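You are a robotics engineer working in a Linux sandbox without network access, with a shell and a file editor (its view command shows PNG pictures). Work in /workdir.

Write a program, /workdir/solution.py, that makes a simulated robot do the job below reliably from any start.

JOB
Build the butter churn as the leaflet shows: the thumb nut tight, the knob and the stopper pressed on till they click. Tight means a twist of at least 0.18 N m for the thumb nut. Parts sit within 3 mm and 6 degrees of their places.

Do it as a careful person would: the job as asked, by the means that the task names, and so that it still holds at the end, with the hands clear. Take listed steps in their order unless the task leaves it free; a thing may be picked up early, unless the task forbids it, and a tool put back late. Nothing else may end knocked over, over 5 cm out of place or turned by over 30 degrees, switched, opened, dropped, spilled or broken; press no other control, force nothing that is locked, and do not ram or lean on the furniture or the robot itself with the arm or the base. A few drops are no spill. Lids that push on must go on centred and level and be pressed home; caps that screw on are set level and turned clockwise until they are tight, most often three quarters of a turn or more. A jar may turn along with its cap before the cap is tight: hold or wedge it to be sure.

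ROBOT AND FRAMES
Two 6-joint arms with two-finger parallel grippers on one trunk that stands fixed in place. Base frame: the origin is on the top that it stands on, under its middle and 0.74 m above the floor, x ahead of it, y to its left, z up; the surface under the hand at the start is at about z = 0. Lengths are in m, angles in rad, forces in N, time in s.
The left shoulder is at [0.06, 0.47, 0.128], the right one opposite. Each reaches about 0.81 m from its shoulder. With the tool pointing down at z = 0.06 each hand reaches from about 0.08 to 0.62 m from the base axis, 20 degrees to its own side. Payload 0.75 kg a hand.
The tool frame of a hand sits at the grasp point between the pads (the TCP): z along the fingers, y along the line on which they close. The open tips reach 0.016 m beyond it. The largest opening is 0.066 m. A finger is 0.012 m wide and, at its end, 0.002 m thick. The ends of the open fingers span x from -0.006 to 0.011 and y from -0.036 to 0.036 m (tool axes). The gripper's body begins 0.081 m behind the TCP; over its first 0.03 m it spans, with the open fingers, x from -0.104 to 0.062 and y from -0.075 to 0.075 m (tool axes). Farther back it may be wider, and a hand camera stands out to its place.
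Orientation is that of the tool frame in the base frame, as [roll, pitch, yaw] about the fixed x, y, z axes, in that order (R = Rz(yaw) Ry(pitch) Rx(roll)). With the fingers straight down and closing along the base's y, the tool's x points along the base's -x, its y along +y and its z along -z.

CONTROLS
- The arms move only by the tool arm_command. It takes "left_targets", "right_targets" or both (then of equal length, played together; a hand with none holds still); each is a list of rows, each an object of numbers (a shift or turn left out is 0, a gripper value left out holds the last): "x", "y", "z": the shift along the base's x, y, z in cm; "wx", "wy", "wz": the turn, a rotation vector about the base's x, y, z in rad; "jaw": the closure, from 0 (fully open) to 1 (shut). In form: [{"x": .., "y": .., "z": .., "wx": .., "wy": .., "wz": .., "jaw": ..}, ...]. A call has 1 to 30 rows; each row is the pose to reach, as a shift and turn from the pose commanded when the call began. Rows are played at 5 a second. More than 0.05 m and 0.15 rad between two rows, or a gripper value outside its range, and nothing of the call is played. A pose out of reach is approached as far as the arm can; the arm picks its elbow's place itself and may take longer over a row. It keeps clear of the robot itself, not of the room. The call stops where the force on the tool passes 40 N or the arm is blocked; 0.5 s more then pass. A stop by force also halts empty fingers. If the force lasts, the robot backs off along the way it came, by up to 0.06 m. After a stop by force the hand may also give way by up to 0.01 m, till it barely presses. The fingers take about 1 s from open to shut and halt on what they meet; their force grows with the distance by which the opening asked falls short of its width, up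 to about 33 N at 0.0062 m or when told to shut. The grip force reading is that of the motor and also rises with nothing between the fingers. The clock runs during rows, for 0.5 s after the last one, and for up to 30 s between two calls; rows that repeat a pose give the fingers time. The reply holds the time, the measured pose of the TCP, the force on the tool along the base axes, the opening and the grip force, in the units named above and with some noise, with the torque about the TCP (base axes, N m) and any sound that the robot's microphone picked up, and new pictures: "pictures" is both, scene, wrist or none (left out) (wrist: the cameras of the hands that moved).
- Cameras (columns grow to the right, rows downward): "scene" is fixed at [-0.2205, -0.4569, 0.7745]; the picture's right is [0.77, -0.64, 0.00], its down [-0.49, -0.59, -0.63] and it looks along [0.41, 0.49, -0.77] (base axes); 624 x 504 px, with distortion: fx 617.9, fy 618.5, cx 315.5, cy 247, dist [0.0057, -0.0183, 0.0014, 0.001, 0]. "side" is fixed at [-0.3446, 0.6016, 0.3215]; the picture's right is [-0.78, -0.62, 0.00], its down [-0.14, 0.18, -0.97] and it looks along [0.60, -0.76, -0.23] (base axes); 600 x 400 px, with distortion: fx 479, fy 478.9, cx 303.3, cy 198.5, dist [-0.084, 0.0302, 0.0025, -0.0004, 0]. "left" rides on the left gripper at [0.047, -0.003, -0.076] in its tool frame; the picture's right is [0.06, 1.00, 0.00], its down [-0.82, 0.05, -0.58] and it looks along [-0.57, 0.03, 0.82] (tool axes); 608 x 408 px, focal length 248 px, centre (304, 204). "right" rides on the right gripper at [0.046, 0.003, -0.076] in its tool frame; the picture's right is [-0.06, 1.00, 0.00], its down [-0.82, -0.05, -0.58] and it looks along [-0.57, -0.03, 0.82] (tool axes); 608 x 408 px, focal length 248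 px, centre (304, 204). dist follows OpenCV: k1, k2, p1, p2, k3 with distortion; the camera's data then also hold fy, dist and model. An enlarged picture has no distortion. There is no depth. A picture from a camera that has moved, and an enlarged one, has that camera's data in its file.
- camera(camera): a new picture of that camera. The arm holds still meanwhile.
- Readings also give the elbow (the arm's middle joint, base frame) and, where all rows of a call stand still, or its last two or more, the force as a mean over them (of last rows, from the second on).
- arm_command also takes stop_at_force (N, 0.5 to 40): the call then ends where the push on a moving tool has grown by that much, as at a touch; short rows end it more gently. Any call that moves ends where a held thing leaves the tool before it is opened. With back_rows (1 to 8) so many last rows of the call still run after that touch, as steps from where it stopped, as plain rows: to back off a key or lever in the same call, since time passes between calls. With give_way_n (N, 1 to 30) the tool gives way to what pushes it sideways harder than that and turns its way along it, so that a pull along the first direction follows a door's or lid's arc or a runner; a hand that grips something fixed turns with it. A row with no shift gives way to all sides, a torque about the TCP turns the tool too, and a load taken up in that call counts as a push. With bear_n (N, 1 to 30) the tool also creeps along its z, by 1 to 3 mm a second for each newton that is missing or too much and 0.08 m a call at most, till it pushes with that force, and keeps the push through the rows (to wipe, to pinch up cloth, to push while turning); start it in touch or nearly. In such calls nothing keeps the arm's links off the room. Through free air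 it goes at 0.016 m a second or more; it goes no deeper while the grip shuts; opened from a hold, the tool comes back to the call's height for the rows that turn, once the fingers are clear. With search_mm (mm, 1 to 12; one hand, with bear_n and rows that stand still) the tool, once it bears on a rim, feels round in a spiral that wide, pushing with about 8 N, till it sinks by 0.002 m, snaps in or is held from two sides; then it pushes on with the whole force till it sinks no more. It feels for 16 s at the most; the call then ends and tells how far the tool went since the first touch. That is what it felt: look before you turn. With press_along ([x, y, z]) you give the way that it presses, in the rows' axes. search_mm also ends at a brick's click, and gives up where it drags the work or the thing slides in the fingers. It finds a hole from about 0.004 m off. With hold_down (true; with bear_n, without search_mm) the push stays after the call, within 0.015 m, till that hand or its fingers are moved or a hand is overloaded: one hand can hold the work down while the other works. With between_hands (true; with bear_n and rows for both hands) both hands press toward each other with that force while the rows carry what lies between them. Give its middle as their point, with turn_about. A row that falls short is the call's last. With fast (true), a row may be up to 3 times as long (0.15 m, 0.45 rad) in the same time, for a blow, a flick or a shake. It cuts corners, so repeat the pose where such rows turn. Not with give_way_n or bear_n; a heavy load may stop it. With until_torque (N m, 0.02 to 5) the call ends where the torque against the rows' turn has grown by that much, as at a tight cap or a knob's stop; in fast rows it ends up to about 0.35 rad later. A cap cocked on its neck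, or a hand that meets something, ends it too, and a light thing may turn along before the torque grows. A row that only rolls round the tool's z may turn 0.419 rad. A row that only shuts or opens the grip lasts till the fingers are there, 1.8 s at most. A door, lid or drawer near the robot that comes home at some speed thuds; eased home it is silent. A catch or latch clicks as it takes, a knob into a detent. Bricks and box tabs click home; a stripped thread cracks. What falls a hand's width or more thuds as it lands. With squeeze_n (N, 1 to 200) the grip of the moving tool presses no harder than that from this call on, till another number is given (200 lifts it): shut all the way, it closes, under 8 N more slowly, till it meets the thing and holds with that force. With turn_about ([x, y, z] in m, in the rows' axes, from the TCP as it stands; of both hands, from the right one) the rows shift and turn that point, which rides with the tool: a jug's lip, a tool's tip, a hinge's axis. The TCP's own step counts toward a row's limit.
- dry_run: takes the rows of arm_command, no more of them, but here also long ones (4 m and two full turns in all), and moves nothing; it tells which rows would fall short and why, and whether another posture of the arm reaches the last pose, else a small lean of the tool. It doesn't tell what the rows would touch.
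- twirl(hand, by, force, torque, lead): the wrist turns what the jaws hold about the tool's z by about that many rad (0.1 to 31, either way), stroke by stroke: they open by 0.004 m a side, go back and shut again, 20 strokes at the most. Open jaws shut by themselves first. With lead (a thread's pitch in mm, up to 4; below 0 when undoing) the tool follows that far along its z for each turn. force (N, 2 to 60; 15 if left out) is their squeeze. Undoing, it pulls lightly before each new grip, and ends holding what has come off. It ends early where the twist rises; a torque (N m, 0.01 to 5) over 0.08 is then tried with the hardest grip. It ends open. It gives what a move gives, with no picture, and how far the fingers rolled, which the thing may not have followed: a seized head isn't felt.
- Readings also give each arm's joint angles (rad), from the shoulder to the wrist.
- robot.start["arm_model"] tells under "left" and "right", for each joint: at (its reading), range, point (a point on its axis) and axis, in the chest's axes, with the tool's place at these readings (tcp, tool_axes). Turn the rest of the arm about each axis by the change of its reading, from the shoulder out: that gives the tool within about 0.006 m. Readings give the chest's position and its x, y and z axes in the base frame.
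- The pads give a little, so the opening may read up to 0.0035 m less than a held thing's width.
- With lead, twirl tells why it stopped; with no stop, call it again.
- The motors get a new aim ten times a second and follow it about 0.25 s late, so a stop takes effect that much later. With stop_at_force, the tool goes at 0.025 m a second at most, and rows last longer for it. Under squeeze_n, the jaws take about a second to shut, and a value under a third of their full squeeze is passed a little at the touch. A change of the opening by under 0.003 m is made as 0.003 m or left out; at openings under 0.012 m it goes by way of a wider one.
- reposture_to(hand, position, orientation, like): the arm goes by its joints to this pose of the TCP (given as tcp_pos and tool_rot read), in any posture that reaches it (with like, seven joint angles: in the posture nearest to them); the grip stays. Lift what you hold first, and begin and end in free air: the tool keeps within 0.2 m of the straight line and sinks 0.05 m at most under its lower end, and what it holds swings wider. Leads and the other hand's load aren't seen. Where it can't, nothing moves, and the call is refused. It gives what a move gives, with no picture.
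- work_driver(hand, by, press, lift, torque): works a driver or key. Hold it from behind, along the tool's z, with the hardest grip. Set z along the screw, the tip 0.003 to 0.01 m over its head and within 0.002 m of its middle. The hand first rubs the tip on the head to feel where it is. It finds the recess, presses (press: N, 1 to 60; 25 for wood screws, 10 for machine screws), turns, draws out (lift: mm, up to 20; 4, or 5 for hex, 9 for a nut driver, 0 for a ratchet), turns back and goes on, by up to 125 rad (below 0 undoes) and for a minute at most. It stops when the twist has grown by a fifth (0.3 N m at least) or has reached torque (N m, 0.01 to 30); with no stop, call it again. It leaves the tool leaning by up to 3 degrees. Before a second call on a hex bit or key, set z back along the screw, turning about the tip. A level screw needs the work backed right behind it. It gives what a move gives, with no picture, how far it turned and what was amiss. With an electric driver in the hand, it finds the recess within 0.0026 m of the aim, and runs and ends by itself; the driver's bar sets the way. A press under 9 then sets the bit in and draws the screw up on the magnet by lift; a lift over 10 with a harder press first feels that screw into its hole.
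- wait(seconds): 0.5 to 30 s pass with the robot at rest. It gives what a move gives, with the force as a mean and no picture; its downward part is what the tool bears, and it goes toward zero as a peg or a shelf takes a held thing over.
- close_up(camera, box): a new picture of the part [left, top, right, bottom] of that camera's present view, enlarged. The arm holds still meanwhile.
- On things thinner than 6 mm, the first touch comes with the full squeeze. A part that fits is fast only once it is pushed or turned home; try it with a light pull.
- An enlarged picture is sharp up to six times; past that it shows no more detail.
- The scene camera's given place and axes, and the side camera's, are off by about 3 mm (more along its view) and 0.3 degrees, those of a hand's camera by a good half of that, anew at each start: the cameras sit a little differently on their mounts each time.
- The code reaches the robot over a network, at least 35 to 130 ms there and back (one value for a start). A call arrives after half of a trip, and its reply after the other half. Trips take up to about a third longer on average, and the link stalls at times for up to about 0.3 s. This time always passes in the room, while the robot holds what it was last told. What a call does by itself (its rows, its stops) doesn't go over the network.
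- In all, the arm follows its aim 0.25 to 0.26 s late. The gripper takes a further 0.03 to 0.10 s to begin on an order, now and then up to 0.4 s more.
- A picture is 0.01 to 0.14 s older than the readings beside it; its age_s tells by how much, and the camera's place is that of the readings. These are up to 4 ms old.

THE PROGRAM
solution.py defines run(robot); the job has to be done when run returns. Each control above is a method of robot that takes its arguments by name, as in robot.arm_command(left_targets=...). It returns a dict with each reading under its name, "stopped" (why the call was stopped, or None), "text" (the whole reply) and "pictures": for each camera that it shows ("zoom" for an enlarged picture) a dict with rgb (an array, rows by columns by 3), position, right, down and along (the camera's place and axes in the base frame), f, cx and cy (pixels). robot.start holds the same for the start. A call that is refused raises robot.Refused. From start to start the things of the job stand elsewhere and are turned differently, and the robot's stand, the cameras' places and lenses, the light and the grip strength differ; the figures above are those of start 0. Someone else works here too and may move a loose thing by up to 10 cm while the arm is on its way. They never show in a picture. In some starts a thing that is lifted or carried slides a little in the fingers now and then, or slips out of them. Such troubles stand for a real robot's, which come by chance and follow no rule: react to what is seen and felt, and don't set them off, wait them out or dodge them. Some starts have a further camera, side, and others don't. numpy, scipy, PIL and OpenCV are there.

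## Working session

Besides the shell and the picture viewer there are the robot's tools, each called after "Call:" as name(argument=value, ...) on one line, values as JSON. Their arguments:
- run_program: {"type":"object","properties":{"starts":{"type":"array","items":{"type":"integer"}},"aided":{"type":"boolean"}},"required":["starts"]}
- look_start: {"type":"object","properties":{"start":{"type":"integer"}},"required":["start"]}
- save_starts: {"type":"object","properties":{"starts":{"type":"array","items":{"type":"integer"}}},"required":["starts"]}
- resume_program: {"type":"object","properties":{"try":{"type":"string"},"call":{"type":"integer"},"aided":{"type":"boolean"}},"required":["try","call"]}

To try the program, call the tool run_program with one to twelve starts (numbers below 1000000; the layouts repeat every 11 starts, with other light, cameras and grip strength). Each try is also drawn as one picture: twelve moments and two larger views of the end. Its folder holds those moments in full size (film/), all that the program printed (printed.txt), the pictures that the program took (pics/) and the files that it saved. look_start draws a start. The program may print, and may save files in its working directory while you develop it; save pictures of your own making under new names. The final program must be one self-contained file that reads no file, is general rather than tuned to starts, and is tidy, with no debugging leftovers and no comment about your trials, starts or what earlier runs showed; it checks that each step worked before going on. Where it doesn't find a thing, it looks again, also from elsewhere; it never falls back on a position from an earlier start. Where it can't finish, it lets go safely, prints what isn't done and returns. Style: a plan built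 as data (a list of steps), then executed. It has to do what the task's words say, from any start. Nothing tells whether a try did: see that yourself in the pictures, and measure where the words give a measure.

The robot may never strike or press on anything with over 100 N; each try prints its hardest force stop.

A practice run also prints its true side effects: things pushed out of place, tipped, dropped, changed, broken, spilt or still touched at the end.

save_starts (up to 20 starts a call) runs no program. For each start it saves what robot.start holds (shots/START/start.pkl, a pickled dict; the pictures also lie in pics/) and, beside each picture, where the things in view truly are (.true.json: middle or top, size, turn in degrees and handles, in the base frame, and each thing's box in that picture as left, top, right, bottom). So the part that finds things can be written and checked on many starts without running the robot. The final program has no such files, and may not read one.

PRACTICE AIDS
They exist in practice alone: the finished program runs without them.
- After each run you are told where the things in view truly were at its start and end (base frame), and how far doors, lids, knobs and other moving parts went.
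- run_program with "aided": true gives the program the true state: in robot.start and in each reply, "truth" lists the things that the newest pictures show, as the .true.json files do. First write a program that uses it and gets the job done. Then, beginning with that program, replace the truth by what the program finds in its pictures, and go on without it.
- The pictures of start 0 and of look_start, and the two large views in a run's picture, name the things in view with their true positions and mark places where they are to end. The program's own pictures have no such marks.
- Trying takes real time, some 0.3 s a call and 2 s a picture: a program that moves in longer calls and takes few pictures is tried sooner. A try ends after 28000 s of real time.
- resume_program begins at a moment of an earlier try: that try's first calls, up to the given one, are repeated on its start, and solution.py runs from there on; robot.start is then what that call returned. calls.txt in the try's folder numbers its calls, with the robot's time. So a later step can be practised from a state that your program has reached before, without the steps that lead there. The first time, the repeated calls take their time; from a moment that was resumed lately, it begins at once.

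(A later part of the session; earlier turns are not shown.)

```bash
cd /workdir && cat src/c_shapes.py src/d_parts.py src/e_vision.py
```

```text
# ---------------------------------------------------------------- shapes (in mm, foot at z = 0)

def hexagon(across_flats, first=30):
    angles = (np.arange(6) * 60 + first) * DEG
    return np.stack([np.cos(angles), np.sin(angles)], 1) * across_flats / np.sqrt(3)


def bar(start, end, width, angle=0.0):
    corners = np.array([[start, -width / 2], [end, -width / 2], [end, width / 2], [start, width / 2]])
    return corners @ turn(UP * angle)[:2, :2].T


def disc(radius, x=0.0, y=0.0):
    angles = np.arange(24) * 15 * DEG
    return np.stack([x + radius * np.cos(angles), y + radius * np.sin(angles)], 1)


class Shape:
    """A turned body, given by its outline in (radius, height), with upright prisms added and cut out.
    face holds the height and the radii of the circles by which it is best picked out from above; colour its
    ranges of hue, saturation and value; period the angle after which it repeats, if it isn't round."""

    GRID = 0.1 * MM

    def __init__(self, outline, face, colour=None, prisms=(), holes=(), period=None):
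        self.outline = np.array(outline, float) * MM
        self.prisms = [(np.array(p) * MM, low * MM, high * MM) for p, low, high in prisms]
        self.holes = [(np.array(p) * MM, low * MM, high * MM) for p, low, high in holes]
        self.face, self.face_radii = UP * face[0] * MM, np.array(face[1:]) * MM
        self.colour, self.period = colour, period
        self.height = max([self.outline[:, 1].max()] + [high for _, _, high in self.prisms])
        self.radius = max([self.outline[:, 0].max()] + [np.linalg.norm(p, axis=1).max() for p, _, _ in self.prisms])
        section = np.zeros((int(self.height / self.GRID) + 8, int(self.radius / self.GRID) + 8), np.uint8)
        cv2.fillPoly(section, [np.round(self.outline / self.GRID + [0, 3]).astype(np.int32)], 1)
        self.section = cv2.erode(section, np.ones((5, 5), np.uint8)).astype(bool)
        self.spacing = float(np.clip(self.radius / 22, 0.5 * MM, 2 * MM))
        self.creases = self.find_creases()

    @staticmethod
    def stroke(start, end, spacing):
        count = max(1, round(np.linalg.norm(end - start) / spacing))
        shares = (np.arange(count)[:, None] + 0.5) / count
        return np.hstack([start + shares * (end - start), np.tile(unit(end - start), (count, 1))])

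    def find_creases(self):
        """Points and directions along all the sharp edges."""
        runs = unit(np.roll(self.outline, -1, 0) - self.outline)
        edges = []
        for (radius, z), out, back in zip(self.outline, runs, np.roll(runs, 1, 0)):
            if radius > 0 and back[0] * out[1] - back[1] * out[0] > np.sin(10 * DEG):
                angles = np.linspace(0, 2 * np.pi, max(48, int(2 * np.pi * radius / self.spacing)), endpoint=False)
                c, s = np.cos(angles), np.sin(angles)
                edges.append(np.stack([radius * c, radius * s, z + 0 * c, -s, c, 0 * c], 1))
        for corners, low, high in self.prisms + self.holes:
            for a, b in zip(corners, np.roll(corners, -1, 0)):
                edges += [self.stroke(np.r_[a, z], np.r_[b, z], min(self.spacing, 0.7 * MM)) for z in (low, high)]
                if len(corners) <= 6:
                    edges.append(self.stroke(np.r_[a, low], np.r_[a, high], max(self.spacing, (high - low) / 30)))
        edges = np.vstack(edges)
        return edges[~self.contains(edges[:, :3])]

    def contours(self, eye):
        """Points and directions along the lines where the turned body curves out of sight."""
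        edges = [np.zeros((0, 6))]
        for a, b in zip(self.outline, np.roll(self.outline, -1, 0)):
            outward, upward = unit(np.array([b[1] - a[1], a[0] - b[0]]))
            if outward < 0.3:
                continue
            cosine = (outward * a[0] - upward * (eye[2] - a[1])) / (outward * np.hypot(*eye[:2]) + 1e-12)
            if abs(cosine) < 1:
                for angle in np.arctan2(eye[1], eye[0]) + np.array([-1, 1]) * np.arccos(cosine):
                    ends = [np.array([r * np.cos(angle), r * np.sin(angle), z]) for r, z in (a, b)]
                    edges.append(self.stroke(*ends, self.spacing / max(0.3, np.hypot(*unit(eye)[:2]))))
        return np.vstack(edges)

    @staticmethod
    def in_prism(points, corners, low, high, margin):
        sides = np.roll(corners, -1, 0) - corners
        normals = unit(np.stack([sides[:, 1], -sides[:, 0]], 1))
        inside = (points[:, 2] > low - margin) & (points[:, 2] < high + margin)
        inside[inside] = (points[inside, :2] @ normals.T < (corners * normals).sum(1) + margin).all(1)
        return inside

    def contains(self, points):
        radii = np.hypot(points[:, 0], points[:, 1])
        near = (radii < self.radius) & (points[:, 2] > 0) & (points[:, 2] < self.height)
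        points = points[near]
        inside = self.section[(points[:, 2] / self.GRID + 3.5).astype(int), (radii[near] / self.GRID + 0.5).astype(int)]
        for prism in self.prisms:
            inside |= self.in_prism(points, *prism, -0.15 * MM)
        for hole in self.holes:
            inside &= ~self.in_prism(points, *hole, 0.15 * MM)
        near[near] = inside
        return near

    def hides(self, points, eye):
        """Which of the points this body hides from the eye, both in its own frame."""
        rays = unit(eye - points)
        rise = np.where(np.abs(rays[:, 2]) < 0.05, 0.05, rays[:, 2])
        ends = np.sort((np.array([0, self.height]) - points[:, 2:]) / rise[:, None], 1)
        closest = -(points[:, :2] * rays[:, :2]).sum(1) / ((rays[:, :2] ** 2).sum(1) + 1e-9)
        chord = self.radius / (np.hypot(rays[:, 0], rays[:, 1]) + 1e-9)
        first = np.maximum(np.maximum(ends[:, 0], closest - chord), 0)
        last = np.maximum(np.minimum(ends[:, 1], closest + chord), first)
        depths = first[:, None] + (last - first)[:, None] * np.linspace(0.02, 1, 70) ** 1.6
        probes = points[:, None] + depths[..., None] * rays[:, None]
        return self.contains(probes.reshape(-1, 3)).reshape(len(points), -1).any(1)

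    def edges(self, eye):
        edges = np.vstack([self.creases, self.contours(eye)])
        return edges[~self.hides(edges[:, :3], eye)]

    def likeness(self, rgb):
        """Which of these colours could be this body's."""
        hue, saturation, value = np.moveaxis(cv2.cvtColor(np.float32(rgb) / 255, cv2.COLOR_RGB2HSV), -1, 0)
        if self.colour is None:
            return np.ones_like(hue)
        (first, last), (palest, fullest), (darkest, brightest) = self.colour
        return np.float32(((hue - first) % 360 <= last - first) & (saturation >= palest) & (saturation <= fullest)
                          & (value >= darkest) & (value <= brightest))


def ring(bore, radius, height, outer=0.6, inner=0.5):
    return [(bore + inner, 0), (radius - outer, 0), (radius, outer), (radius, height - outer), (radius - outer, height),
            (bore + inner, height), (bore, height - inner), (bore, inner)]


GREY = ((0, 360), (0, 0.25), (0.15, 1))
SHAPES = {
    "pot": Shape([(0, 0), (70, 0), (70, 11.5), (67, 14.5), (52, 14.5), (52, 110), (52.25, 115.6), (50.1, 115.6),
                  (50.1, 18), (10.6, 18), (10.6, 36), (6.2, 36), (5.2, 35), (5.2, 18), (0, 18)], (115.6, 52.25, 50.1)),
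    "shaft": Shape([(0, 18), (10, 18), (10, 22), (3, 22), (3, 153), (2, 154), (0, 154)], (125,), GREY,
                   [(hexagon(12), 22, 125), (hexagon(8), 125, 136)], period=60 * DEG),
    "dasher": Shape([(0, 0), (13.1, 0), (13.1, 23), (12.1, 24), (0, 24)], (23.5, 13, 6.7), ((22, 52), (0.15, 0.68), (0.2, 1)),
                    [(bar(12, 37, 5.5, k * 60 * DEG), 0, 12.5) for k in range(6)], [(hexagon(12.8), 0, 24)], 60 * DEG),
    "spacer": Shape(ring(7.3, 12, 14), (14, 11.9, 7.4), ((190, 245), (0.28, 1), (0.08, 1))),
    "lid": Shape([(10.4, 0), (47, 0), (49, 2), (49, 9), (56, 9), (56, 15), (54, 17), (17, 17), (17, 26.8), (15.8, 28),
                  (11.4, 28), (10.4, 27)], (15, 56), ((8, 36), (0.3, 0.9), (0.12, 1)),
                 holes=[(disc(9.2, 34.6), 0, 17)], period=360 * DEG),
    "bush": Shape([(7.3, 0), (8.9, 0), (9.9, 1), (9.9, 12), (15, 12), (15, 19.4), (14.4, 20), (7.3, 20)], (20, 15, 7.3),
                  ((0, 360), (0, 0.25), (0.3, 1))),
    "stopper": Shape([(0, 0), (7, 0), (8.5, 1.5), (8.5, 10), (12, 10), (12, 22.5), (10.5, 24), (0, 24)], (22.5, 12),
                     ((100, 150), (0.33, 1), (0.08, 1))),
    "crank": Shape([(0, 0), (12, 0), (12, 11.4), (11.4, 12), (0, 12)], (12, 12, 4.5), ((-15, 14), (0.42, 1), (0.12, 1)),
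                   [([(7, -7.4), (58.5, -7.4), (61.7, -6.1), (63, -2.9), (63, 2.9), (61.7, 6.1), (58.5, 7.4), (7, 7.4)], 2, 10),
                    (disc(3, 55), 10, 23.5)], [(hexagon(8.5, 0), 0, 12)], 360 * DEG),
    "washer": Shape(ring(3.5, 11, 3, 0.5), (2.7, 11, 3.7), GREY),
    "nut": Shape([(3.3, 0), (7.6, 0), (7.6, 4), (14.4, 4), (14.4, 15), (3.3, 15)], (15, 14.4, 3.3),
                 ((32, 58), (0.5, 1), (0.15, 1))),
    "knob": Shape([(0, 0), (8.8, 0), (9.2, 6.5), (11.5, 20.8), (11.5, 28.5), (8.9, 34), (0, 34)], (27, 11.5),
                  ((0, 360), (0, 0.4), (0, 0.38))),
}


class Fingers:
    """The two fingers at an opening, in the tool's frame: their outline and its sharp stretches."""

    OUTLINE = np.array([(8.3, 0, 16), (-1.3, 0, 16), (-30, 7, -72), (0, 90, -80), (23, 60, -40), (23, 30, -40),
                        (16.5, 21, -26), (8.3, 1.8, 16)]) * MM
    LINES = np.array([[(8.3, 0, 15.9), (-1.3, 0, 15.9)], [(-1.3, 0, 16), (-22.8, 5.3, -50)],
                      [(8.3, 1.8, 16), (14.5, 15.7, -15)]]) * MM
    face = np.zeros(3)

    def __init__(self, opening):
        self.outlines = [(self.OUTLINE + [0, opening / 2, 0]) * [1, side, 1] for side in (1, -1)]
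        self.lines = np.vstack([(self.LINES + [0, opening / 2, 0]) * [1, side, 1] for side in (1, -1)])

    def edges(self, eye):
        return np.vstack([Shape.stroke(start, end, 0.7 * MM) for start, end in self.lines])


# ---------------------------------------------------------------- pictures

class View:
    """A picture with its camera; things are given by their poses in the camera's frame."""

    def __init__(self, picture):
        self.rgb = picture["rgb"]
        axes = np.stack([picture["right"], picture["down"], picture["along"]], 1)
        self.given = pose(picture["position"], Rotation.from_matrix(axes).as_matrix())
        self.focal = np.array([picture["f"], picture.get("fy", picture["f"])])
        self.centre = np.array([picture["cx"], picture["cy"]]) - 0.5
        self.distortion = np.array(picture.get("dist", np.zeros(5)), float)
        self.size = np.array(self.rgb.shape[1::-1])
        self.free = np.ones(self.rgb.shape[:2], np.uint8)
        self.image = 16 * np.sqrt(self.rgb.astype(np.float32) + 4)
        self.tensor = gradient_tensor(self.image, 0.9)
        self.layer_sets = {}
        self.faint = max(0.7, 2.0 * float(np.sqrt(np.median(self.tensor[..., 0] + self.tensor[..., 2]))))

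    def project(self, points):
        flat = points[..., :2] / np.maximum(points[..., 2:], 1e-3)
        if self.distortion.any():
            k1, k2, p1, p2, k3 = self.distortion[:5]
            x, y = np.clip(flat[..., 0], -1.5, 1.5), np.clip(flat[..., 1], -1.5, 1.5)
            r2 = x * x + y * y
            radial = 1 + r2 * (k1 + r2 * (k2 + r2 * k3))
            flat = np.stack([x * radial + 2 * p1 * x * y + p2 * (r2 + 2 * x * x),
                             y * radial + p1 * (r2 + 2 * y * y) + 2 * p2 * x * y], -1)
        return flat * self.focal + self.centre

    def cover(self, outlines):
        """Leaves out what lies behind these outlines."""
        polygons = [np.round(self.project(outline)).astype(np.int32) for outline in outlines]
        for polygon in polygons:
            cv2.fillPoly(self.free, [polygon], 0)
        cv2.polylines(self.free, polygons, True, 0, int(4 + self.focal[0] / 120))

    def shows(self, pixels):
        inside = ((pixels > 2) & (pixels < self.size - 3)).all(-1)
        cells = np.clip(np.round(pixels), 0, self.size - 1).astype(int)
        return inside & (self.free[cells[..., 1], cells[..., 0]] > 0)

    def sample(self, layer, pixels):
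        pixels = pixels.astype(np.float32)
        return cv2.remap(layer, pixels[..., 0], pixels[..., 1], cv2.INTER_LINEAR, borderMode=cv2.BORDER_REPLICATE)

    def edge_strength(self, pixels, normals):
        """The contrast across lines with these normals, less the contrast along them."""
        xx, xy, yy = np.moveaxis(self.sample(self.tensor, pixels), -1, 0)
        across = normals[..., 0] ** 2 * xx + 2 * normals[..., 0] * normals[..., 1] * xy + normals[..., 1] ** 2 * yy
        return np.sqrt(np.maximum(across - 3 * (xx + yy - across), 0))

    def layers(self, size):
        """For each of 18 directions, the clearest edge across it in a square round each pixel, with a border."""
        if size not in self.layer_sets:
            layers = []
            for strength in directed_strengths(self.tensor):
                layer = np.where(self.free > 0, strength / (strength + 2 * self.faint), np.float32(0.25))
                layers.append(np.pad(cv2.dilate(layer, np.ones((size, size), np.uint8)), 1, constant_values=0.25))
            self.layer_sets[size] = np.array(layers)
        return self.layer_sets[size]


def directed_strengths(tensor):
    xx, xy, yy = np.moveaxis(tensor, -1, 0)
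    for angle in np.arange(18) * 10 * DEG:
        across = np.float32(np.cos(angle) ** 2 * xx + np.sin(2 * angle) * xy + np.sin(angle) ** 2 * yy)
        yield np.sqrt(np.maximum(across - 3 * (xx + yy - across), 0))


def gradient_tensor(image, blur):
    smooth = cv2.GaussianBlur(image, (0, 0), blur)
    dx, dy = (cv2.Scharr(smooth, cv2.CV_32F, *order) / 32 for order in ((1, 0), (0, 1)))
    return np.stack([(dx * dx).mean(-1), (dx * dy).mean(-1), (dy * dy).mean(-1)], -1)


def visible_edges(shape, placed, blinds=()):
    """The edges of a shape that the camera can see past the blinds, a list of (shape, pose, anchor).
    A blind with an anchor goes along as the shape's face moves from there."""
    edges = shape.edges(inverse(placed)[:3, 3])
    for blind, where, anchor in blinds:
        where = where if anchor is None else shifted(where, apply(placed, shape.face) - anchor)
        if len(edges):
            edges = edges[~blind.hides(apply(inverse(where) @ placed, edges[:, :3]), inverse(where)[:3, 3])]
    return edges


def trace(view, edges, placed):
    """Pixels and normals of the edges in a view, and which of them it shows."""
    points = apply(placed, edges[:, :3])
    pixels = view.project(points)
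    along = view.project(points + 1e-4 * edges[:, 3:] @ placed[:3, :3].T) - pixels
    length = np.linalg.norm(along, axis=1) * points[:, 2] / view.focal[0] / 1e-4
    return pixels, unit(along[:, ::-1] * [1, -1]), view.shows(pixels) & (length > 0.15) & (points[:, 2] > 0.01)


def edge_matches(view, edges, placed, pivot, reach):
    """For each edge point the picture's edges along its normal, and how it moves with the pose's six freedoms."""
    pixels, normals, shown = trace(view, edges, placed)
    pixels, normals, points = pixels[shown], normals[shown], edges[shown, :3]
    if len(points) < 8:
        return None
    offsets = np.arange(-np.ceil(reach), np.ceil(reach) + 0.1, 0.5)
    probes = pixels[:, None] + offsets[:, None] * normals[:, None]
    strength = view.edge_strength(probes, normals[:, None]) * view.shows(probes)
    before, middle, after = strength[:, :-2], strength[:, 1:-1], strength[:, 2:]
    peaks = np.where((middle > before) & (middle >= after), middle, 0)
    peaks *= peaks > 0.25 * cv2.dilate(peaks, np.ones((1, 9), np.uint8))
    best = np.argsort(-peaks, 1)[:, :5]
    places = offsets[1:-1] + 0.25 * (before - after) / np.minimum(before - 2 * middle + after, -1e-6)
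    peaks, places = np.take_along_axis(peaks, best, 1), np.take_along_axis(places, best, 1)
    moves = [np.tile(axis, (len(points), 1)) for axis in np.eye(3)] + [np.cross(axis, points - pivot) for axis in np.eye(3)]
    slopes = [((view.project(apply(placed, points + 1e-5 * move)) - pixels) * normals).sum(1) / 1e-5 for move in moves]
    return np.where(peaks > 0, places, 0), peaks ** 2 / (peaks ** 2 + view.faint ** 2), np.stack(slopes, 1)


class Fit:
    """A pose, the share of the shape's edges in view that the picture bears out, their number, and their share of all."""

    def __init__(self, placed, score=0.0, count=0, share=0.0):
        self.pose, self.score, self.count, self.share = placed, score, count, share


def refine(view, shape, guess, doubt, reach=4.0, blinds=(), prior=None, pivot=None):
    """Moves a shape till its edges lie on the picture's. doubt holds the spreads (x, y, z and three turns about
    the pivot) by which it may differ from the prior pose; reach is how many pixels off the guess may be."""
    prior = guess if prior is None else prior
    pivot = shape.face if pivot is None else pivot
    stiffness = np.diag(1 / np.square(doubt))
    millimetre = MM * view.focal[0] / max(apply(guess, pivot)[2], 0.02)
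    finest = max(0.7, 0.1 * millimetre)
    placed = guess
    for lap, spreads in enumerate((np.geomspace(max(reach / 2, 1.7 * finest), 1.7 * finest, 8),
                                   finest * np.array([1.7, 1.4, 1.2, 1.2]), [finest] * 4)):
        if lap < 2:
            edges = visible_edges(shape, placed, blinds)
        matches = edge_matches(view, edges, placed, pivot, 2.5 * spreads[0] + 1)
        if matches is None:
            return Fit(guess)
        places, strengths, slopes = matches
        back = inverse(placed) @ prior
        pull = np.r_[apply(back, pivot) - pivot, turn_vector(back[:3, :3])]
        step = np.zeros(6)
        for spread in spreads:
            weights = strengths * np.exp(-0.5 * ((places - (slopes @ step)[:, None]) / spread) ** 2)
            score = float(weights.max(1).mean())
            weights *= strengths / (weights.sum(1, keepdims=True) + 0.15)
            weights *= min(1.0, 80 / len(places)) / (spread ** 2 + (0.25 * millimetre) ** 2)
            step = np.linalg.solve(slopes.T @ (weights.sum(1)[:, None] * slopes) + stiffness,
                                   slopes.T @ (weights * places).sum(1) + stiffness @ pull)
        placed = placed @ pose(pivot + step[:3], turn(step[3:])) @ pose(-pivot)
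    return Fit(placed, score, len(places), len(places) / len(edges))


def face_matches(view, shape, guess, span, slack, keep):
    """Looks over the plane of a shape's face for its circles and colour, up to span from the guess and slack
    nearer or farther; gives the likeliest poses."""
    middle, radius = apply(guess, shape.face), shape.face_radii[0]
    distance = np.linalg.norm(middle)
    cell = max(min(radius / 22, 0.8 * MM), 0.7 * distance / view.focal[0], span / 280)
    steps = int(slack / distance * radius / cell + 0.5)
    scales = 1 + np.arange(-steps, steps + 1) * cell / radius
    border, half = int(radius * scales[-1] / cell) + 2, int(span / cell)
    ticks = np.arange(-half - border, half + border + 1) * cell
    pixels = view.project(apply(guess, np.stack([*np.meshgrid(ticks, ticks), np.zeros((len(ticks),) * 2)], -1) + shape.face))
    image = view.sample(cv2.GaussianBlur(view.image, (0, 0), max(0.3, 0.4 * cell * view.focal[0] / distance)), pixels)
    shown = cv2.erode(np.float32(view.shows(pixels)), np.ones((3, 3), np.uint8))
    width = 2 * half + 1
    scores = np.zeros((len(scales), width, width), np.float32)
    for angle, strength in zip(np.arange(18) * 10 * DEG, directed_strengths(gradient_tensor(image, 0.8))):
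        layer = np.float32(shown * strength / (strength + 2.5 * view.faint) + 0.12 * (1 - shown))
        spokes = np.outer(np.r_[shape.face_radii, -shape.face_radii], [np.cos(angle), np.sin(angle)]) / cell
        for score, scale in zip(scores, scales):
            for column, row in np.round(spokes * scale).astype(int) + border:
                score += layer[row:row + width, column:column + width]
    band = np.zeros((2 * border + 1,) * 2, np.float32)
    cv2.circle(band, (border, border), int(0.8 * radius / cell), 1.0, 1)
    likeness = cv2.filter2D(shown * shape.likeness(image ** 2 / 256 - 4) + 0.5 * (1 - shown), -1, band / band.sum())
    scores *= 0.1 + likeness[border:-border, border:-border]
    found = []
    for _ in range(keep):
        index, row, column = np.unravel_index(scores.argmax(), scores.shape)
        seen = apply(guess, shape.face + [(column - half) * cell, (row - half) * cell, 0])
        found.append((shifted(guess, seen / scales[index] - middle), shifted(guess, seen - middle)))
        gap = 3 if span < 30 * MM else int(min(radius, 8 * MM) / cell)
        scores[:, max(row - gap, 0):row + gap + 1, max(column - gap, 0):column + gap + 1] = 0
    return found


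def slide(view, shape, placed, span, spin, blinds, keep, hinge=None):
    """Shifts a shape sideways, or tips it about a hinge, and turns it about its axis; gives the best fits."""
    scale = view.focal[0] / max(apply(placed, UP * shape.height)[2], 0.03)
    step = max(min(span / 12, 1.5 * MM), 1.5 / scale, 0.25 * MM)
    layers = view.layers(2 * int(step * scale / 2) + 1)
    ticks = np.arange(-int(span / step), int(span / step) + 1) * step
    shifts = np.stack([*np.meshgrid(ticks, ticks), np.zeros((len(ticks),) * 2)], -1).reshape(-1, 3) @ placed[:3, :3].T
    notch = np.clip(1.3 * step / shape.radius, 1.5 * DEG, 5 * DEG)
    notches = int(min(spin, shape.period / 2) / notch + 0.5) if shape.period else 0
    angles = np.arange(-notches, notches + 1) * notch
    scores = np.zeros((len(angles), len(shifts)))
    for index, angle in enumerate(angles):
        if index % 7 == 0:
            edges = visible_edges(shape, spun(placed, angles[index:index + 7].mean()), blinds)
            edges = edges[::1 + len(edges) // 400]
        _, normals, shown = trace(view, edges, spun(placed, angle))
        levers = 1.0 if hinge is None else (edges[shown, 2, None, None] - hinge[2]) / (shape.face - hinge)[2]
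        pixels = view.project(apply(spun(placed, angle), edges[shown, :3])[:, None] + levers * shifts)
        cells = np.clip(pixels + 1.5, 0, view.size + 1).astype(int)
        bins = np.round(np.arctan2(normals[shown, 1], normals[shown, 0]) / (10 * DEG)).astype(int) % 18
        scores[index] = layers[bins[:, None], cells[..., 1], cells[..., 0]].sum(0) / (shown.sum() + 10)
    scores = scores.reshape(len(angles), len(ticks), len(ticks))
    found = []
    for _ in range(keep):
        index, row, column = np.unravel_index(scores.argmax(), scores.shape)
        shift = shifts[row * len(ticks) + column]
        moved = shifted(placed, shift) if hinge is None else tipped(placed, hinge, shape.face, shift)
        found.append(Fit(spun(moved, angles[index]), scores.max()))
        scores[np.abs(angles - angles[index]) < 4.5 * notch, max(row - 2, 0):row + 3, max(column - 2, 0):column + 3] = 0
    return found


def edge_search(view, shape, guess, span, blinds, keep):
    """Slides a shape over a wide area, tile by tile; gives the likeliest poses."""
    tiles = int(np.ceil(span / (30 * MM)))
    ticks = (2 * np.arange(tiles) + 1 - tiles) * span / tiles
    fits = [fit for x in ticks for y in ticks for fit in slide(view, shape, guess @ pose([x, y, 0]), span / tiles, 0, blinds, 2)]
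    return [fit.pose for fit in sorted(fits, key=lambda fit: -fit.score)[:keep]]


def colour_share(view, shape, placed):
    """How much of what shows of a shape's face has its colour."""
    pixels = view.project(apply(placed, np.c_[disc(0.8 * shape.face_radii[0]), np.zeros(24)] + shape.face))
    shown = view.shows(pixels)
    return shape.likeness(view.sample(view.rgb, pixels[None]))[0, shown].sum() / max(shown.sum(), 6)


def locate(view, shape, guess, span, slack, tilt, spin=0.0, blinds=(), keep=3, hinge=None):
    """Fits of a shape up to span beside the guess, slack above or below it, tilt and spin away, the best first."""
    if span <= 8 * MM:
        starts = [(fit.pose, guess) for fit in slide(view, shape, guess, span, spin, blinds, keep, hinge) + [Fit(guess)]]
    else:
        if len(shape.face_radii):
            starts = [pair for pair in face_matches(view, shape, guess, span, slack, keep) if colour_share(view, shape, pair[0]) > 0.4]
        else:
            starts = [(start, start) for start in edge_search(view, shape, guess, span, blinds, keep)]
        if shape.period:
            starts = [(slide(view, shape, start, 1.5 * MM, spin, blinds, 1)[0].pose, prior) for start, prior in starts]
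    doubt = [span / 2, span / 2, slack / 2, tilt, tilt, np.clip(spin / 2, 0.005, 0.1)]
    lever = 0.5 * shape.height * tilt + slack * shape.radius / guess[2, 3]
    fits = [refine(view, shape, start, doubt, 4 + view.focal[0] * lever / start[2, 3], blinds, pose(prior[:3, 3], start[:3, :3]))
            for start, prior in starts]
    return sorted(fits, key=lambda fit: -fit.score)
```

```bash
cd /workdir && cat src/f_hand.py src/g_plan.py src/h_bench.py
```

```text
# ---------------------------------------------------------------- hands and things

OFFSET_DOUBT = np.array([0.7, 0.7, 0.7, 3.0, 2.0, 3.0]) * DEG
FINGER_BALLS = np.array([(3, 1, 11, 6), (1, 4, -6, 11), (-2, 9, -30, 19), (-4, 12, -60, 25)]) * MM
BODY_BALLS = np.array([(0, 50, -98, 27), (0, -50, -98, 27), (0, 0, -110, 35), (44, 0, -90, 22), (-50, 0, -103, 24),
                       (-84, 0, -103, 24), (0, 0, -155, 42), (0, 0, -200, 45)]) * MM


class Snapshot:
    """A hand camera's frame at a past moment; it follows what is learnt about the joints' offsets."""

    def __init__(self, hand):
        self.hand, self.joints = hand, hand.joints

    @property
    def pose(self):
        return self.hand.chain.forward(self.joints + self.hand.offsets) @ inverse(self.hand.mount)


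class Thing:
    """A part, known in the frame of the snapshot that showed it or of the hand that holds it.
    foot is the height at which it stands, stay the number of times it has moved, hinge a point about which it can lean."""

    def __init__(self, name, foot):
        self.name, self.shape, self.foot = name, SHAPES[name.split()[-1]], foot
        self.frame = self.local = self.hinge = None
        self.stay = 0

    @property
    def pose(self):
        placed = self.frame.pose @ self.local
        return placed if isinstance(self.frame, Hand) or self.hinge is not None else upright(placed, self.shape.face)

    @property
    def centre(self):
        return apply(self.pose, self.shape.face)

    def place(self, frame, placed):
        self.frame, self.local = frame, inverse(frame.pose) @ placed

    def surroundings(self, margin, lowest=0.0):
        """Points on a cylinder round the thing, from a height up."""
        circle = disc(self.shape.radius + margin)
        return apply(self.pose, [(x, y, z) for x, y in circle for z in (lowest, self.shape.height + margin / 2)])


class Hand(Arm):
    """An arm with its gripper and camera. mount is the tool's pose in the camera's frame."""

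    def __init__(self, link, side):
        super().__init__(link, side)
        view = View(link.robot.start["pictures"][side])
        self.given_mount = inverse(view.given) @ self.pose
        self.mount = refine(view, Fingers(self.opening), self.given_mount, [2 * MM] * 3 + [0.004] * 3, 16).pose
        self.focal, self.size = view.focal[0], view.size
        self.sightings = []
        self.held = None

    def box_round(self, points):
        points = apply(self.mount @ inverse(self.pose), points)
        pixels = np.clip(points[:, :2] / np.maximum(points[:, 2:], 1e-3) * self.focal + self.size / 2, 0, self.size)
        size = self.size * np.clip((np.ptp(pixels, axis=0) / self.size).max(), 1 / 6, 1)
        corner = np.clip((pixels.min(0) + pixels.max(0) - size) / 2, 0, self.size - size)
        return [int(value) for value in np.r_[corner, corner + size]]

    def look(self, points=None):
        """A new view, enlarged as far as still shows these points."""
        box = None if points is None else self.box_round(points)
        if box is None or box[2] - box[0] > 0.85 * self.size[0]:
            view = View(self.link.call("camera", camera=self.side)["pictures"][self.side])
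        else:
            view = View(self.link.call("close_up", camera=self.side, box=box)["pictures"]["zoom"])
        joints = self.chain.solve(view.given @ self.given_mount, self.joints)
        self.joints = self.joints if joints is None else joints
        view.frame = Snapshot(self)
        view.cover([apply(self.mount, outline) for outline in Fingers(self.opening).outlines])
        return view

    def note(self, thing):
        """Learns from a thing that was just seen standing at its height."""
        self.sightings.append((thing.frame.joints, thing.local, thing.shape, thing.foot, (thing.name, thing.stay)))
        del self.sightings[:-60]
        self.calibrate()

    def calibrate(self):
        """Finds the joint offsets with which the sightings stand upright, at their heights and each in one place."""
        stays = sorted({sighting[-1] for sighting in self.sightings})
        places = np.zeros((len(stays), 2))
        for outlier in (np.inf, 10, 4, 3):
            stiffness = np.r_[OFFSET_DOUBT ** -2, np.full(places.size, 1e-3)]
            normal, pull = np.diag(stiffness), stiffness * np.r_[self.offsets, np.zeros(places.size)]
            for joints, local, shape, foot, stay in self.sightings:
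                index = stays.index(stay)
                tool, jacobian = self.chain.forward(joints + self.offsets, True)
                camera = tool @ inverse(self.mount)
                point, axis = apply(camera @ local, shape.face), (camera @ local)[:3, 2]
                slopes = np.zeros((5, len(pull)))
                slopes[:3, :6] = jacobian[:3] + np.cross(jacobian[3:].T, point - tool[:3, 3]).T
                slopes[3:, :6] = np.cross(jacobian[3:].T, axis).T[:2]
                slopes[:2, 6 + 2 * index:8 + 2 * index] = -np.eye(2)
                ray, distance = unit(point - camera[:3, 3]), np.linalg.norm(point - camera[:3, 3])
                blur = (0.1 * MM + 0.0007 * distance) / max([*shape.face_radii, 6 * MM])
                weights = np.eye(5) / (2 * blur + 0.2 * DEG)
                weights[:3, :3] = ((np.eye(3) - np.outer(ray, ray)) / (0.7 * MM + 0.003 * distance)
                                   + np.outer(ray, ray) / (0.8 * MM + (blur + 0.003) * distance))
                error = weights @ np.r_[point - np.r_[places[index], foot + shape.face[2]], axis[:2]]
                slopes = weights @ slopes
                trust = 1 / (1 + error @ error / outlier ** 2)
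                normal += trust * slopes.T @ slopes
                pull += trust * slopes.T @ error
            step = np.linalg.solve(normal, -pull)
            self.offsets = self.offsets + step[:6]
            places += step[6:].reshape(-1, 2)

    def balls(self, joints=None, opening=None):
        """Centres and radii of balls that fill the hand, its forearm and what it holds."""
        joints = (self.joints if joints is None else joints) + self.offsets
        finger = FINGER_BALLS + [0, (self.opening if opening is None else opening) / 2, 0, 0]
        balls = np.vstack([finger, finger * [1, -1, 1, 1], BODY_BALLS])
        if self.held:
            creases = self.held.shape.creases
            points = apply(self.held.local, np.vstack([creases[::len(creases) // 40, :3], np.zeros(3)]))
            balls = np.vstack([balls, np.c_[points, np.full(len(points), 2 * MM)]])
        balls[:, :3] = apply(self.chain.forward(joints), balls[:, :3])
        forearm = np.linspace(self.chain.joint_point(joints, 2), self.chain.joint_point(joints, 4), 7)
        return np.vstack([balls, np.c_[forearm, np.full(7, 35 * MM)]])


# ---------------------------------------------------------------- the plan (lengths in mm, angles in degrees)

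@dataclass(frozen=True)
class Grip:
    """How a part is taken: the height of the fingertips over its foot, its width there, the leans and sways of the
    hand in order of choice, and, if they matter, the hand's possible yaws and its best one from the part's heading."""
    tips: float
    width: float
    leans: tuple = (18, 24, 12, 6, 0, -10)
    yaws: tuple = ()
    facing: float = None
    sways: tuple = (0,)
    squeeze: float = 20
    pad: float = 2.5


@dataclass(frozen=True)
class Survey:
    """A hand finds parts, the plainest first, from lookouts that are given as x and the distance to its own side."""
    hand: str
    parts: tuple
    lookouts: tuple
    kind = "survey"


@dataclass(frozen=True)
class Shift:
    """The pot is slid by its rim, if need be, to within the x and y where both hands reach it well."""
    hand: str
    low: tuple
    high: tuple
    kind = "shift"


@dataclass(frozen=True)
class Gate:
    """A close fit: the part that sets its place, the height at which it begins, how well a part has to be centred on
    it, and the landmark by which it is followed, if the held part hides the guide."""
    guide: str
    height: float
    tolerance: float = 0.8
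    landmark: str = None


@dataclass(frozen=True)
class Step:
    """A part goes through its gates to a seat with its foot at a height over the table, radius from the guide's axis.
    It is let go drop above that. key is its angle to the shaft's flats, heading the way it had best point.
    To see the stack, the hand first stands ahead of it or beside it."""
    part: str
    hand: str
    grip: Grip
    foot: float
    gates: tuple
    radius: float = 0.0
    drop: float = 1.0
    key: float = None
    heading: float = None
    ahead: float = 25.0
    beside: float = 0.0
    kind: str = "set"


ACROSS_FLATS = tuple(range(30, 360, 60))
DASHER = Grip(15.5, 26.2, yaws=ACROSS_FLATS)
CRANK = Grip(4, 24, (18, 24, 12), (-20, -10, 0, 10, 20), 5, (0, 5, 9, -5, -9))
SHOULDER = Gate("shaft", 145)
STUD = Gate("shaft", 174, 0.6, "lid")
TRAY_LOOKOUTS = ((150, 240), (250, 280), (190, 150), (200, 360), (280, 130), (270, 380))
POT_LOOKOUTS = ((200, 50), (230, 130), (230, -40), (290, 40), (170, 170))
TRAYS = {"left": Survey("left", ("lid", "lower dasher", "upper dasher", "stopper"), TRAY_LOOKOUTS),
         "right": Survey("right", ("nut", "crank", "bush", "spacer", "knob", "shaft", "washer"), TRAY_LOOKOUTS)}
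RECENTRE_POT = Shift("right", (186, -74), (240, 3))

PLAN = [
    TRAYS["left"],
    Survey("right", ("pot",), POT_LOOKOUTS),
    TRAYS["right"],
    Shift("right", (193, -66), (232, -5)),
    Step("shaft", "right", Grip(100, 12, (0, 5, 10), ACROSS_FLATS, squeeze=33), 20, (Gate("pot", 37),), drop=0, ahead=0),
    RECENTRE_POT,
    Step("lower dasher", "left", DASHER, 42.5, (SHOULDER,), drop=35, key=0, ahead=45),
    Step("spacer", "right", Grip(4, 24), 66.5, (SHOULDER,), drop=22),
    Step("upper dasher", "left", DASHER, 80.5, (SHOULDER,), drop=3, key=0, ahead=45),
    Step("lid", "left", Grip(19.5, 34, (20, 25, 15), tuple(range(0, 360, 10)), 50), 107.5,
         (Gate("shaft", 145, 1.5), Gate("pot", 115.6, 1.0, "shaft")), heading=25, ahead=0, beside=125),
    Step("bush", "right", Grip(13, 30), 123.7, (SHOULDER, Gate("lid", 135.5))),
    Step("stopper", "left", Grip(14, 24), 114.5, (Gate("lid", 124.5),), radius=34.6, drop=2, kind="press"),
    Step("crank", "right", CRANK, 145, (Gate("shaft", 156),), key=30),
    Step("washer", "right", Grip(-2, 22), 157, (STUD,), drop=8),
    Step("nut", "right", Grip(5.5, 28.8, (0,), pad=0.5), 160, (STUD,), kind="screw"),
    Step("knob", "right", Grip(14, 23), 155, (Gate("crank", 168.5),), radius=55, drop=4, kind="press"),
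]

# The heights at which the parts stand at first.
FEET = {"pot": 0, "shaft": 4, "lower dasher": 4, "spacer": 4, "upper dasher": 4, "lid": 4, "bush": 4, "stopper": 4,
        "crank": 4, "washer": 14, "nut": 4, "knob": 4}
LOOKOUT_HEIGHT = 225
REST = (200, 300, 240)


# ---------------------------------------------------------------- finding things and moving among them

LEAST_SCORE = {"shaft": 0.3, "washer": 0.42, "lower dasher": 0.3, "upper dasher": 0.3, "crank": 0.4}
CLEARANCE = 15 * MM


def fence_gap(balls):
    """How far the balls stay from the slanted space at the back, where the leaflet stands."""
    x, y, z, radius = np.moveaxis(balls, -1, 0)
    return np.max([(0.33 + 0.5 * z - x) / np.hypot(1, 0.5), np.abs(y + 0.05) - 0.26, z - 0.27], 0) - radius


def thing_gap(balls, thing):
    foot = thing.pose[:3, 3]
    radial = np.linalg.norm(balls[..., :2] - foot[:2], axis=-1) - thing.shape.radius
    above = balls[..., 2] - foot[2] - thing.shape.height
    return np.where((radial > 0) & (above > 0), np.hypot(radial, above), np.maximum(radial, above)) - balls[..., 3]


class Bench:
    """The hands, the things, and the stack of those that are built together."""

    def __init__(self, robot):
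        self.link = Link(robot)
        self.hands = {side: Hand(self.link, side) for side in ("left", "right")}
        self.things = {name: Thing(name, foot * MM) for name, foot in FEET.items()}
        self.stack = [self.things["pot"]]
        self.holders = []

    def other(self, hand):
        return self.hands["left" if hand.side == "right" else "right"]

    @property
    def base(self):
        """The part by which the stack is best found."""
        return self.things["lid" if self.things["lid"] in self.stack else "pot"]

    @property
    def top(self):
        return max(member.foot + member.shape.height for member in self.stack)

    def standing(self):
        return [thing for thing in self.things.values() if isinstance(thing.frame, Snapshot)]

    def gaps(self, hand, path, spared=(), opening=None):
        """For each obstacle, how far the hand stays from it at each point of a path."""
        balls = np.array([hand.balls(joints, opening) for joints in path])
        theirs = self.other(hand).balls()
        between = np.linalg.norm(balls[..., None, :3] - theirs[:, :3], axis=-1) - balls[..., None, 3] - theirs[:, 3]
        gaps = [fence_gap(balls), between.min(-1), balls[..., 2] - balls[..., 3] + 10 * MM]
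        return np.array(gaps + [thing_gap(balls, thing) for thing in self.standing() if thing not in spared]).min(-1)

    def route(self, hand, goal, opening):
        """The lowest clear way to a pose: straight up, across, and straight down."""
        origin = hand.pose
        for level in (0, 0.08, 0.14, 0.2, 0.24, 0.28, 0.32):
            rise, drop = max(level - origin[2, 3], 0), max(level - goal[2, 3], 0)
            over = hand.solve(shifted(goal, UP * drop))
            if over is None or level and not rise + drop:
                continue
            try:
                path = hand.line(shifted(origin, UP * rise), 30 * MM) if rise else [hand.joints]
                path += hand.arc(path[-1], over) + (hand.line(goal, 25 * MM, over) if drop else [])
            except Setback:
                continue
            gaps = self.gaps(hand, [hand.joints] + path, opening=max(opening or 0, hand.opening))
            if (gaps.min(1) > np.minimum(CLEARANCE, gaps[:, [0, -1]].min(1)) - 3 * MM).all() and hand.permits(path):
                return path
        raise Setback(f"the {hand.side} hand has no clear way to {np.round(goal[:3, 3], 3)}")

    def travel(self, hand, goal, opening=None):
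        if not hand.follow(self.route(hand, goal, opening), opening):
            raise Setback(f"the {hand.side} arm was stopped on its way: {self.link.reading['stopped']}")

    def stand_at(self, hand, x, side, z):
        position = np.array([x, side if hand.side == "left" else -side, z]) * MM
        if hand.held:
            position[2] += hand.held.local[2, 3]
        self.travel(hand, pose(position, hand_rotation(0, 12 * DEG)), None if hand.held else WIDEST)

    def rest(self, hand):
        if np.linalg.norm(np.abs(hand.pose[:3, 3]) - np.array(REST) * MM) > 30 * MM:
            self.stand_at(hand, *REST)

    def blinds(self, view, thing, alone=False):
        """What may hide a thing in a view, as it moves alone or with its stack."""
        camera, held = inverse(view.frame.pose), view.frame.hand.held
        if thing is held:
            return []
        others = [other for other in self.stack if other.frame and other is not thing and (thing in self.stack or other.name == "pot")]
        anchor = apply(camera, thing.centre) if others and thing in self.stack and not alone else None
        return [(other.shape, camera @ other.pose, anchor) for other in others] + ([(held.shape, camera @ held.pose, None)] if held else [])

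    def match(self, view, thing, guess, span, slack, tilt, spin, alone=False):
        """The best fit of a thing near a guess in the base frame."""
        blinds, hinge = self.blinds(view, thing, alone), thing.hinge if alone else None
        fits = locate(view, thing.shape, inverse(view.frame.pose) @ guess, span, slack, tilt, spin, blinds, hinge=hinge)
        return max(fits, key=lambda fit: fit.score * fit.count / (fit.count + 15), default=Fit(guess))

    @staticmethod
    def holds_up(thing, fit):
        return fit.score > LEAST_SCORE.get(thing.name, 0.45) and fit.count > 25

    def see(self, view, thing, span, slack, tilt, spin=0.0, alone=False):
        """Finds a thing again near where it was, moved alone or with its stack; tells whether it is there."""
        fit = self.match(view, thing, thing.pose, span, slack, tilt, spin, alone)
        if not self.holds_up(thing, fit):
            return False
        if alone:
            thing.place(view.frame, view.frame.pose @ fit.pose)
        else:
            self.shift_with(thing, view.frame, view.frame.pose @ fit.pose)
        return True

    def sight(self, hand, thing, span, spin=0.0):
        """Looks anew at a standing thing and learns from it; tells whether it is there."""
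        before = thing.centre
        view = hand.look(thing.surroundings(min(span, 15 * MM), max(thing.shape.face[2] - 70 * MM, 0)))
        if not self.see(view, thing, span, 8 * MM, 2 * DEG, spin):
            return False
        self.see(view, thing, 2 * MM, 8 * MM, 3 * DEG, min(spin, 6 * DEG))
        thing.stay += np.linalg.norm((thing.centre - before)[:2]) > 25 * MM
        hand.note(thing)
        return True

    def glance(self, hand):
        """Where this hand sees the middle of the stack; what the other hand knows of it stays as it is."""
        known = [(member, member.frame, member.local) for member in self.stack]
        seen, centre = self.sight(hand, self.base, 25 * MM), self.base.centre
        for member, frame, local in known:
            member.frame, member.local = frame, local
        if not seen:
            raise Setback("the churn isn't seen from the side")
        return centre

    def is_free(self, thing, placed):
        """Whether a thing could stand at this place, where no other known one does."""
        taken = [(place, 20 * MM) for place in self.holders]
        taken += [(other.pose[:3, 3], max(20 * MM, 0.7 * other.shape.outline[:, 0].max())) for other in self.standing() if other is not thing]
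        return thing in self.stack or all(np.linalg.norm((placed[:3, 3] - place)[:2]) > reach for place, reach in taken)

    def likely_places(self, views, thing):
        """The poses at which a thing may stand in these (view, middle, span), the likeliest first."""
        found = []
        for view, middle, span in views:
            camera = view.frame.pose
            guess = inverse(camera) @ pose([*middle, thing.foot])
            for fit in locate(view, thing.shape, guess, span, 6 * MM, 2 * DEG, np.pi, self.blinds(view, thing), int(span / 0.025)):
                placed = upright(camera @ fit.pose, thing.shape.face)
                if fit.score > 0.22 and fit.share > 0.4 and self.is_free(thing, placed):
                    found.append((fit.score * fit.share, placed))
        places = []
        for _, placed in sorted(found, key=lambda pair: -pair[0]):
            if all(np.linalg.norm((placed - other)[:3, 3]) > 10 * MM for other in places):
                places.append(placed)
        return places

    def pick_out(self, hand, views, thing):
        """Looks closer at the likeliest places of a thing in wide views; tells whether it is at one of them."""
        best = None
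        for placed in self.likely_places(views, thing)[:3]:
            trial = Thing(thing.name, thing.foot)
            trial.place(Snapshot(hand), placed)
            view = hand.look(trial.surroundings(8 * MM))
            spin = np.pi if thing.shape.radius < 20 * MM else 8 * DEG
            closer = self.match(view, thing, placed, 4 * MM, 16 * MM, 3 * DEG, spin)
            if self.holds_up(thing, closer) and (best is None or closer.score > best[0].score):
                best = closer, view.frame
                if closer.score > LEAST_SCORE.get(thing.name, 0.45) + 0.1:
                    break
        if best:
            self.shift_with(thing, best[1], best[1].pose @ best[0].pose)
            thing.stay += 1
            hand.note(thing)
        return best is not None

    def shift_with(self, thing, frame, placed):
        """Sets a thing's pose; if it is in the stack, the whole stack goes along."""
        if thing in self.stack and thing.frame:
            shift = apply(placed, thing.shape.face) - thing.centre
            for member in self.stack:
                member.place(frame, shifted(member.pose, shift))
        thing.place(frame, placed)

    def search(self, hand, things, lookouts):
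        """Goes from one lookout to the next till all these things are found; tells whether they were."""
        self.rest(self.other(hand))
        for lookout in lookouts:
            try:
                self.stand_at(hand, *lookout, LOOKOUT_HEIGHT)
            except Setback:
                continue
            middle = hand.pose[:2, 3] + [0.02, 0]
            views = [(hand.look(), middle, 0.16)]
            things = [thing for thing in things if not self.pick_out(hand, views, thing)]
            if any(thing.shape.radius < 20 * MM for thing in things):
                tiles = [middle + 0.1 * np.array(step) for step in itertools.product((-1, 0, 1), repeat=2)]
                views = [(hand.look(np.c_[disc(0.07, *tile), np.full(24, 0.015)]), tile, 0.055) for tile in tiles]
                things = [thing for thing in things if thing.shape.radius > 20 * MM or not self.pick_out(hand, views, thing)]
            if not things:
                return True
        return False

    def survey(self, step):
        """Finds anew those parts of a survey that aren't built in yet."""
        things = [self.things[name] for name in step.parts if self.things[name] not in self.stack[1:]]
        for thing in things:
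            thing.frame = thing.local = None
        self.search(self.hands[step.hand], things, step.lookouts)

    def find_churn(self, hand):
        if not self.search(hand, [self.base], POT_LOOKOUTS):
            raise Setback("the churn isn't found")
```

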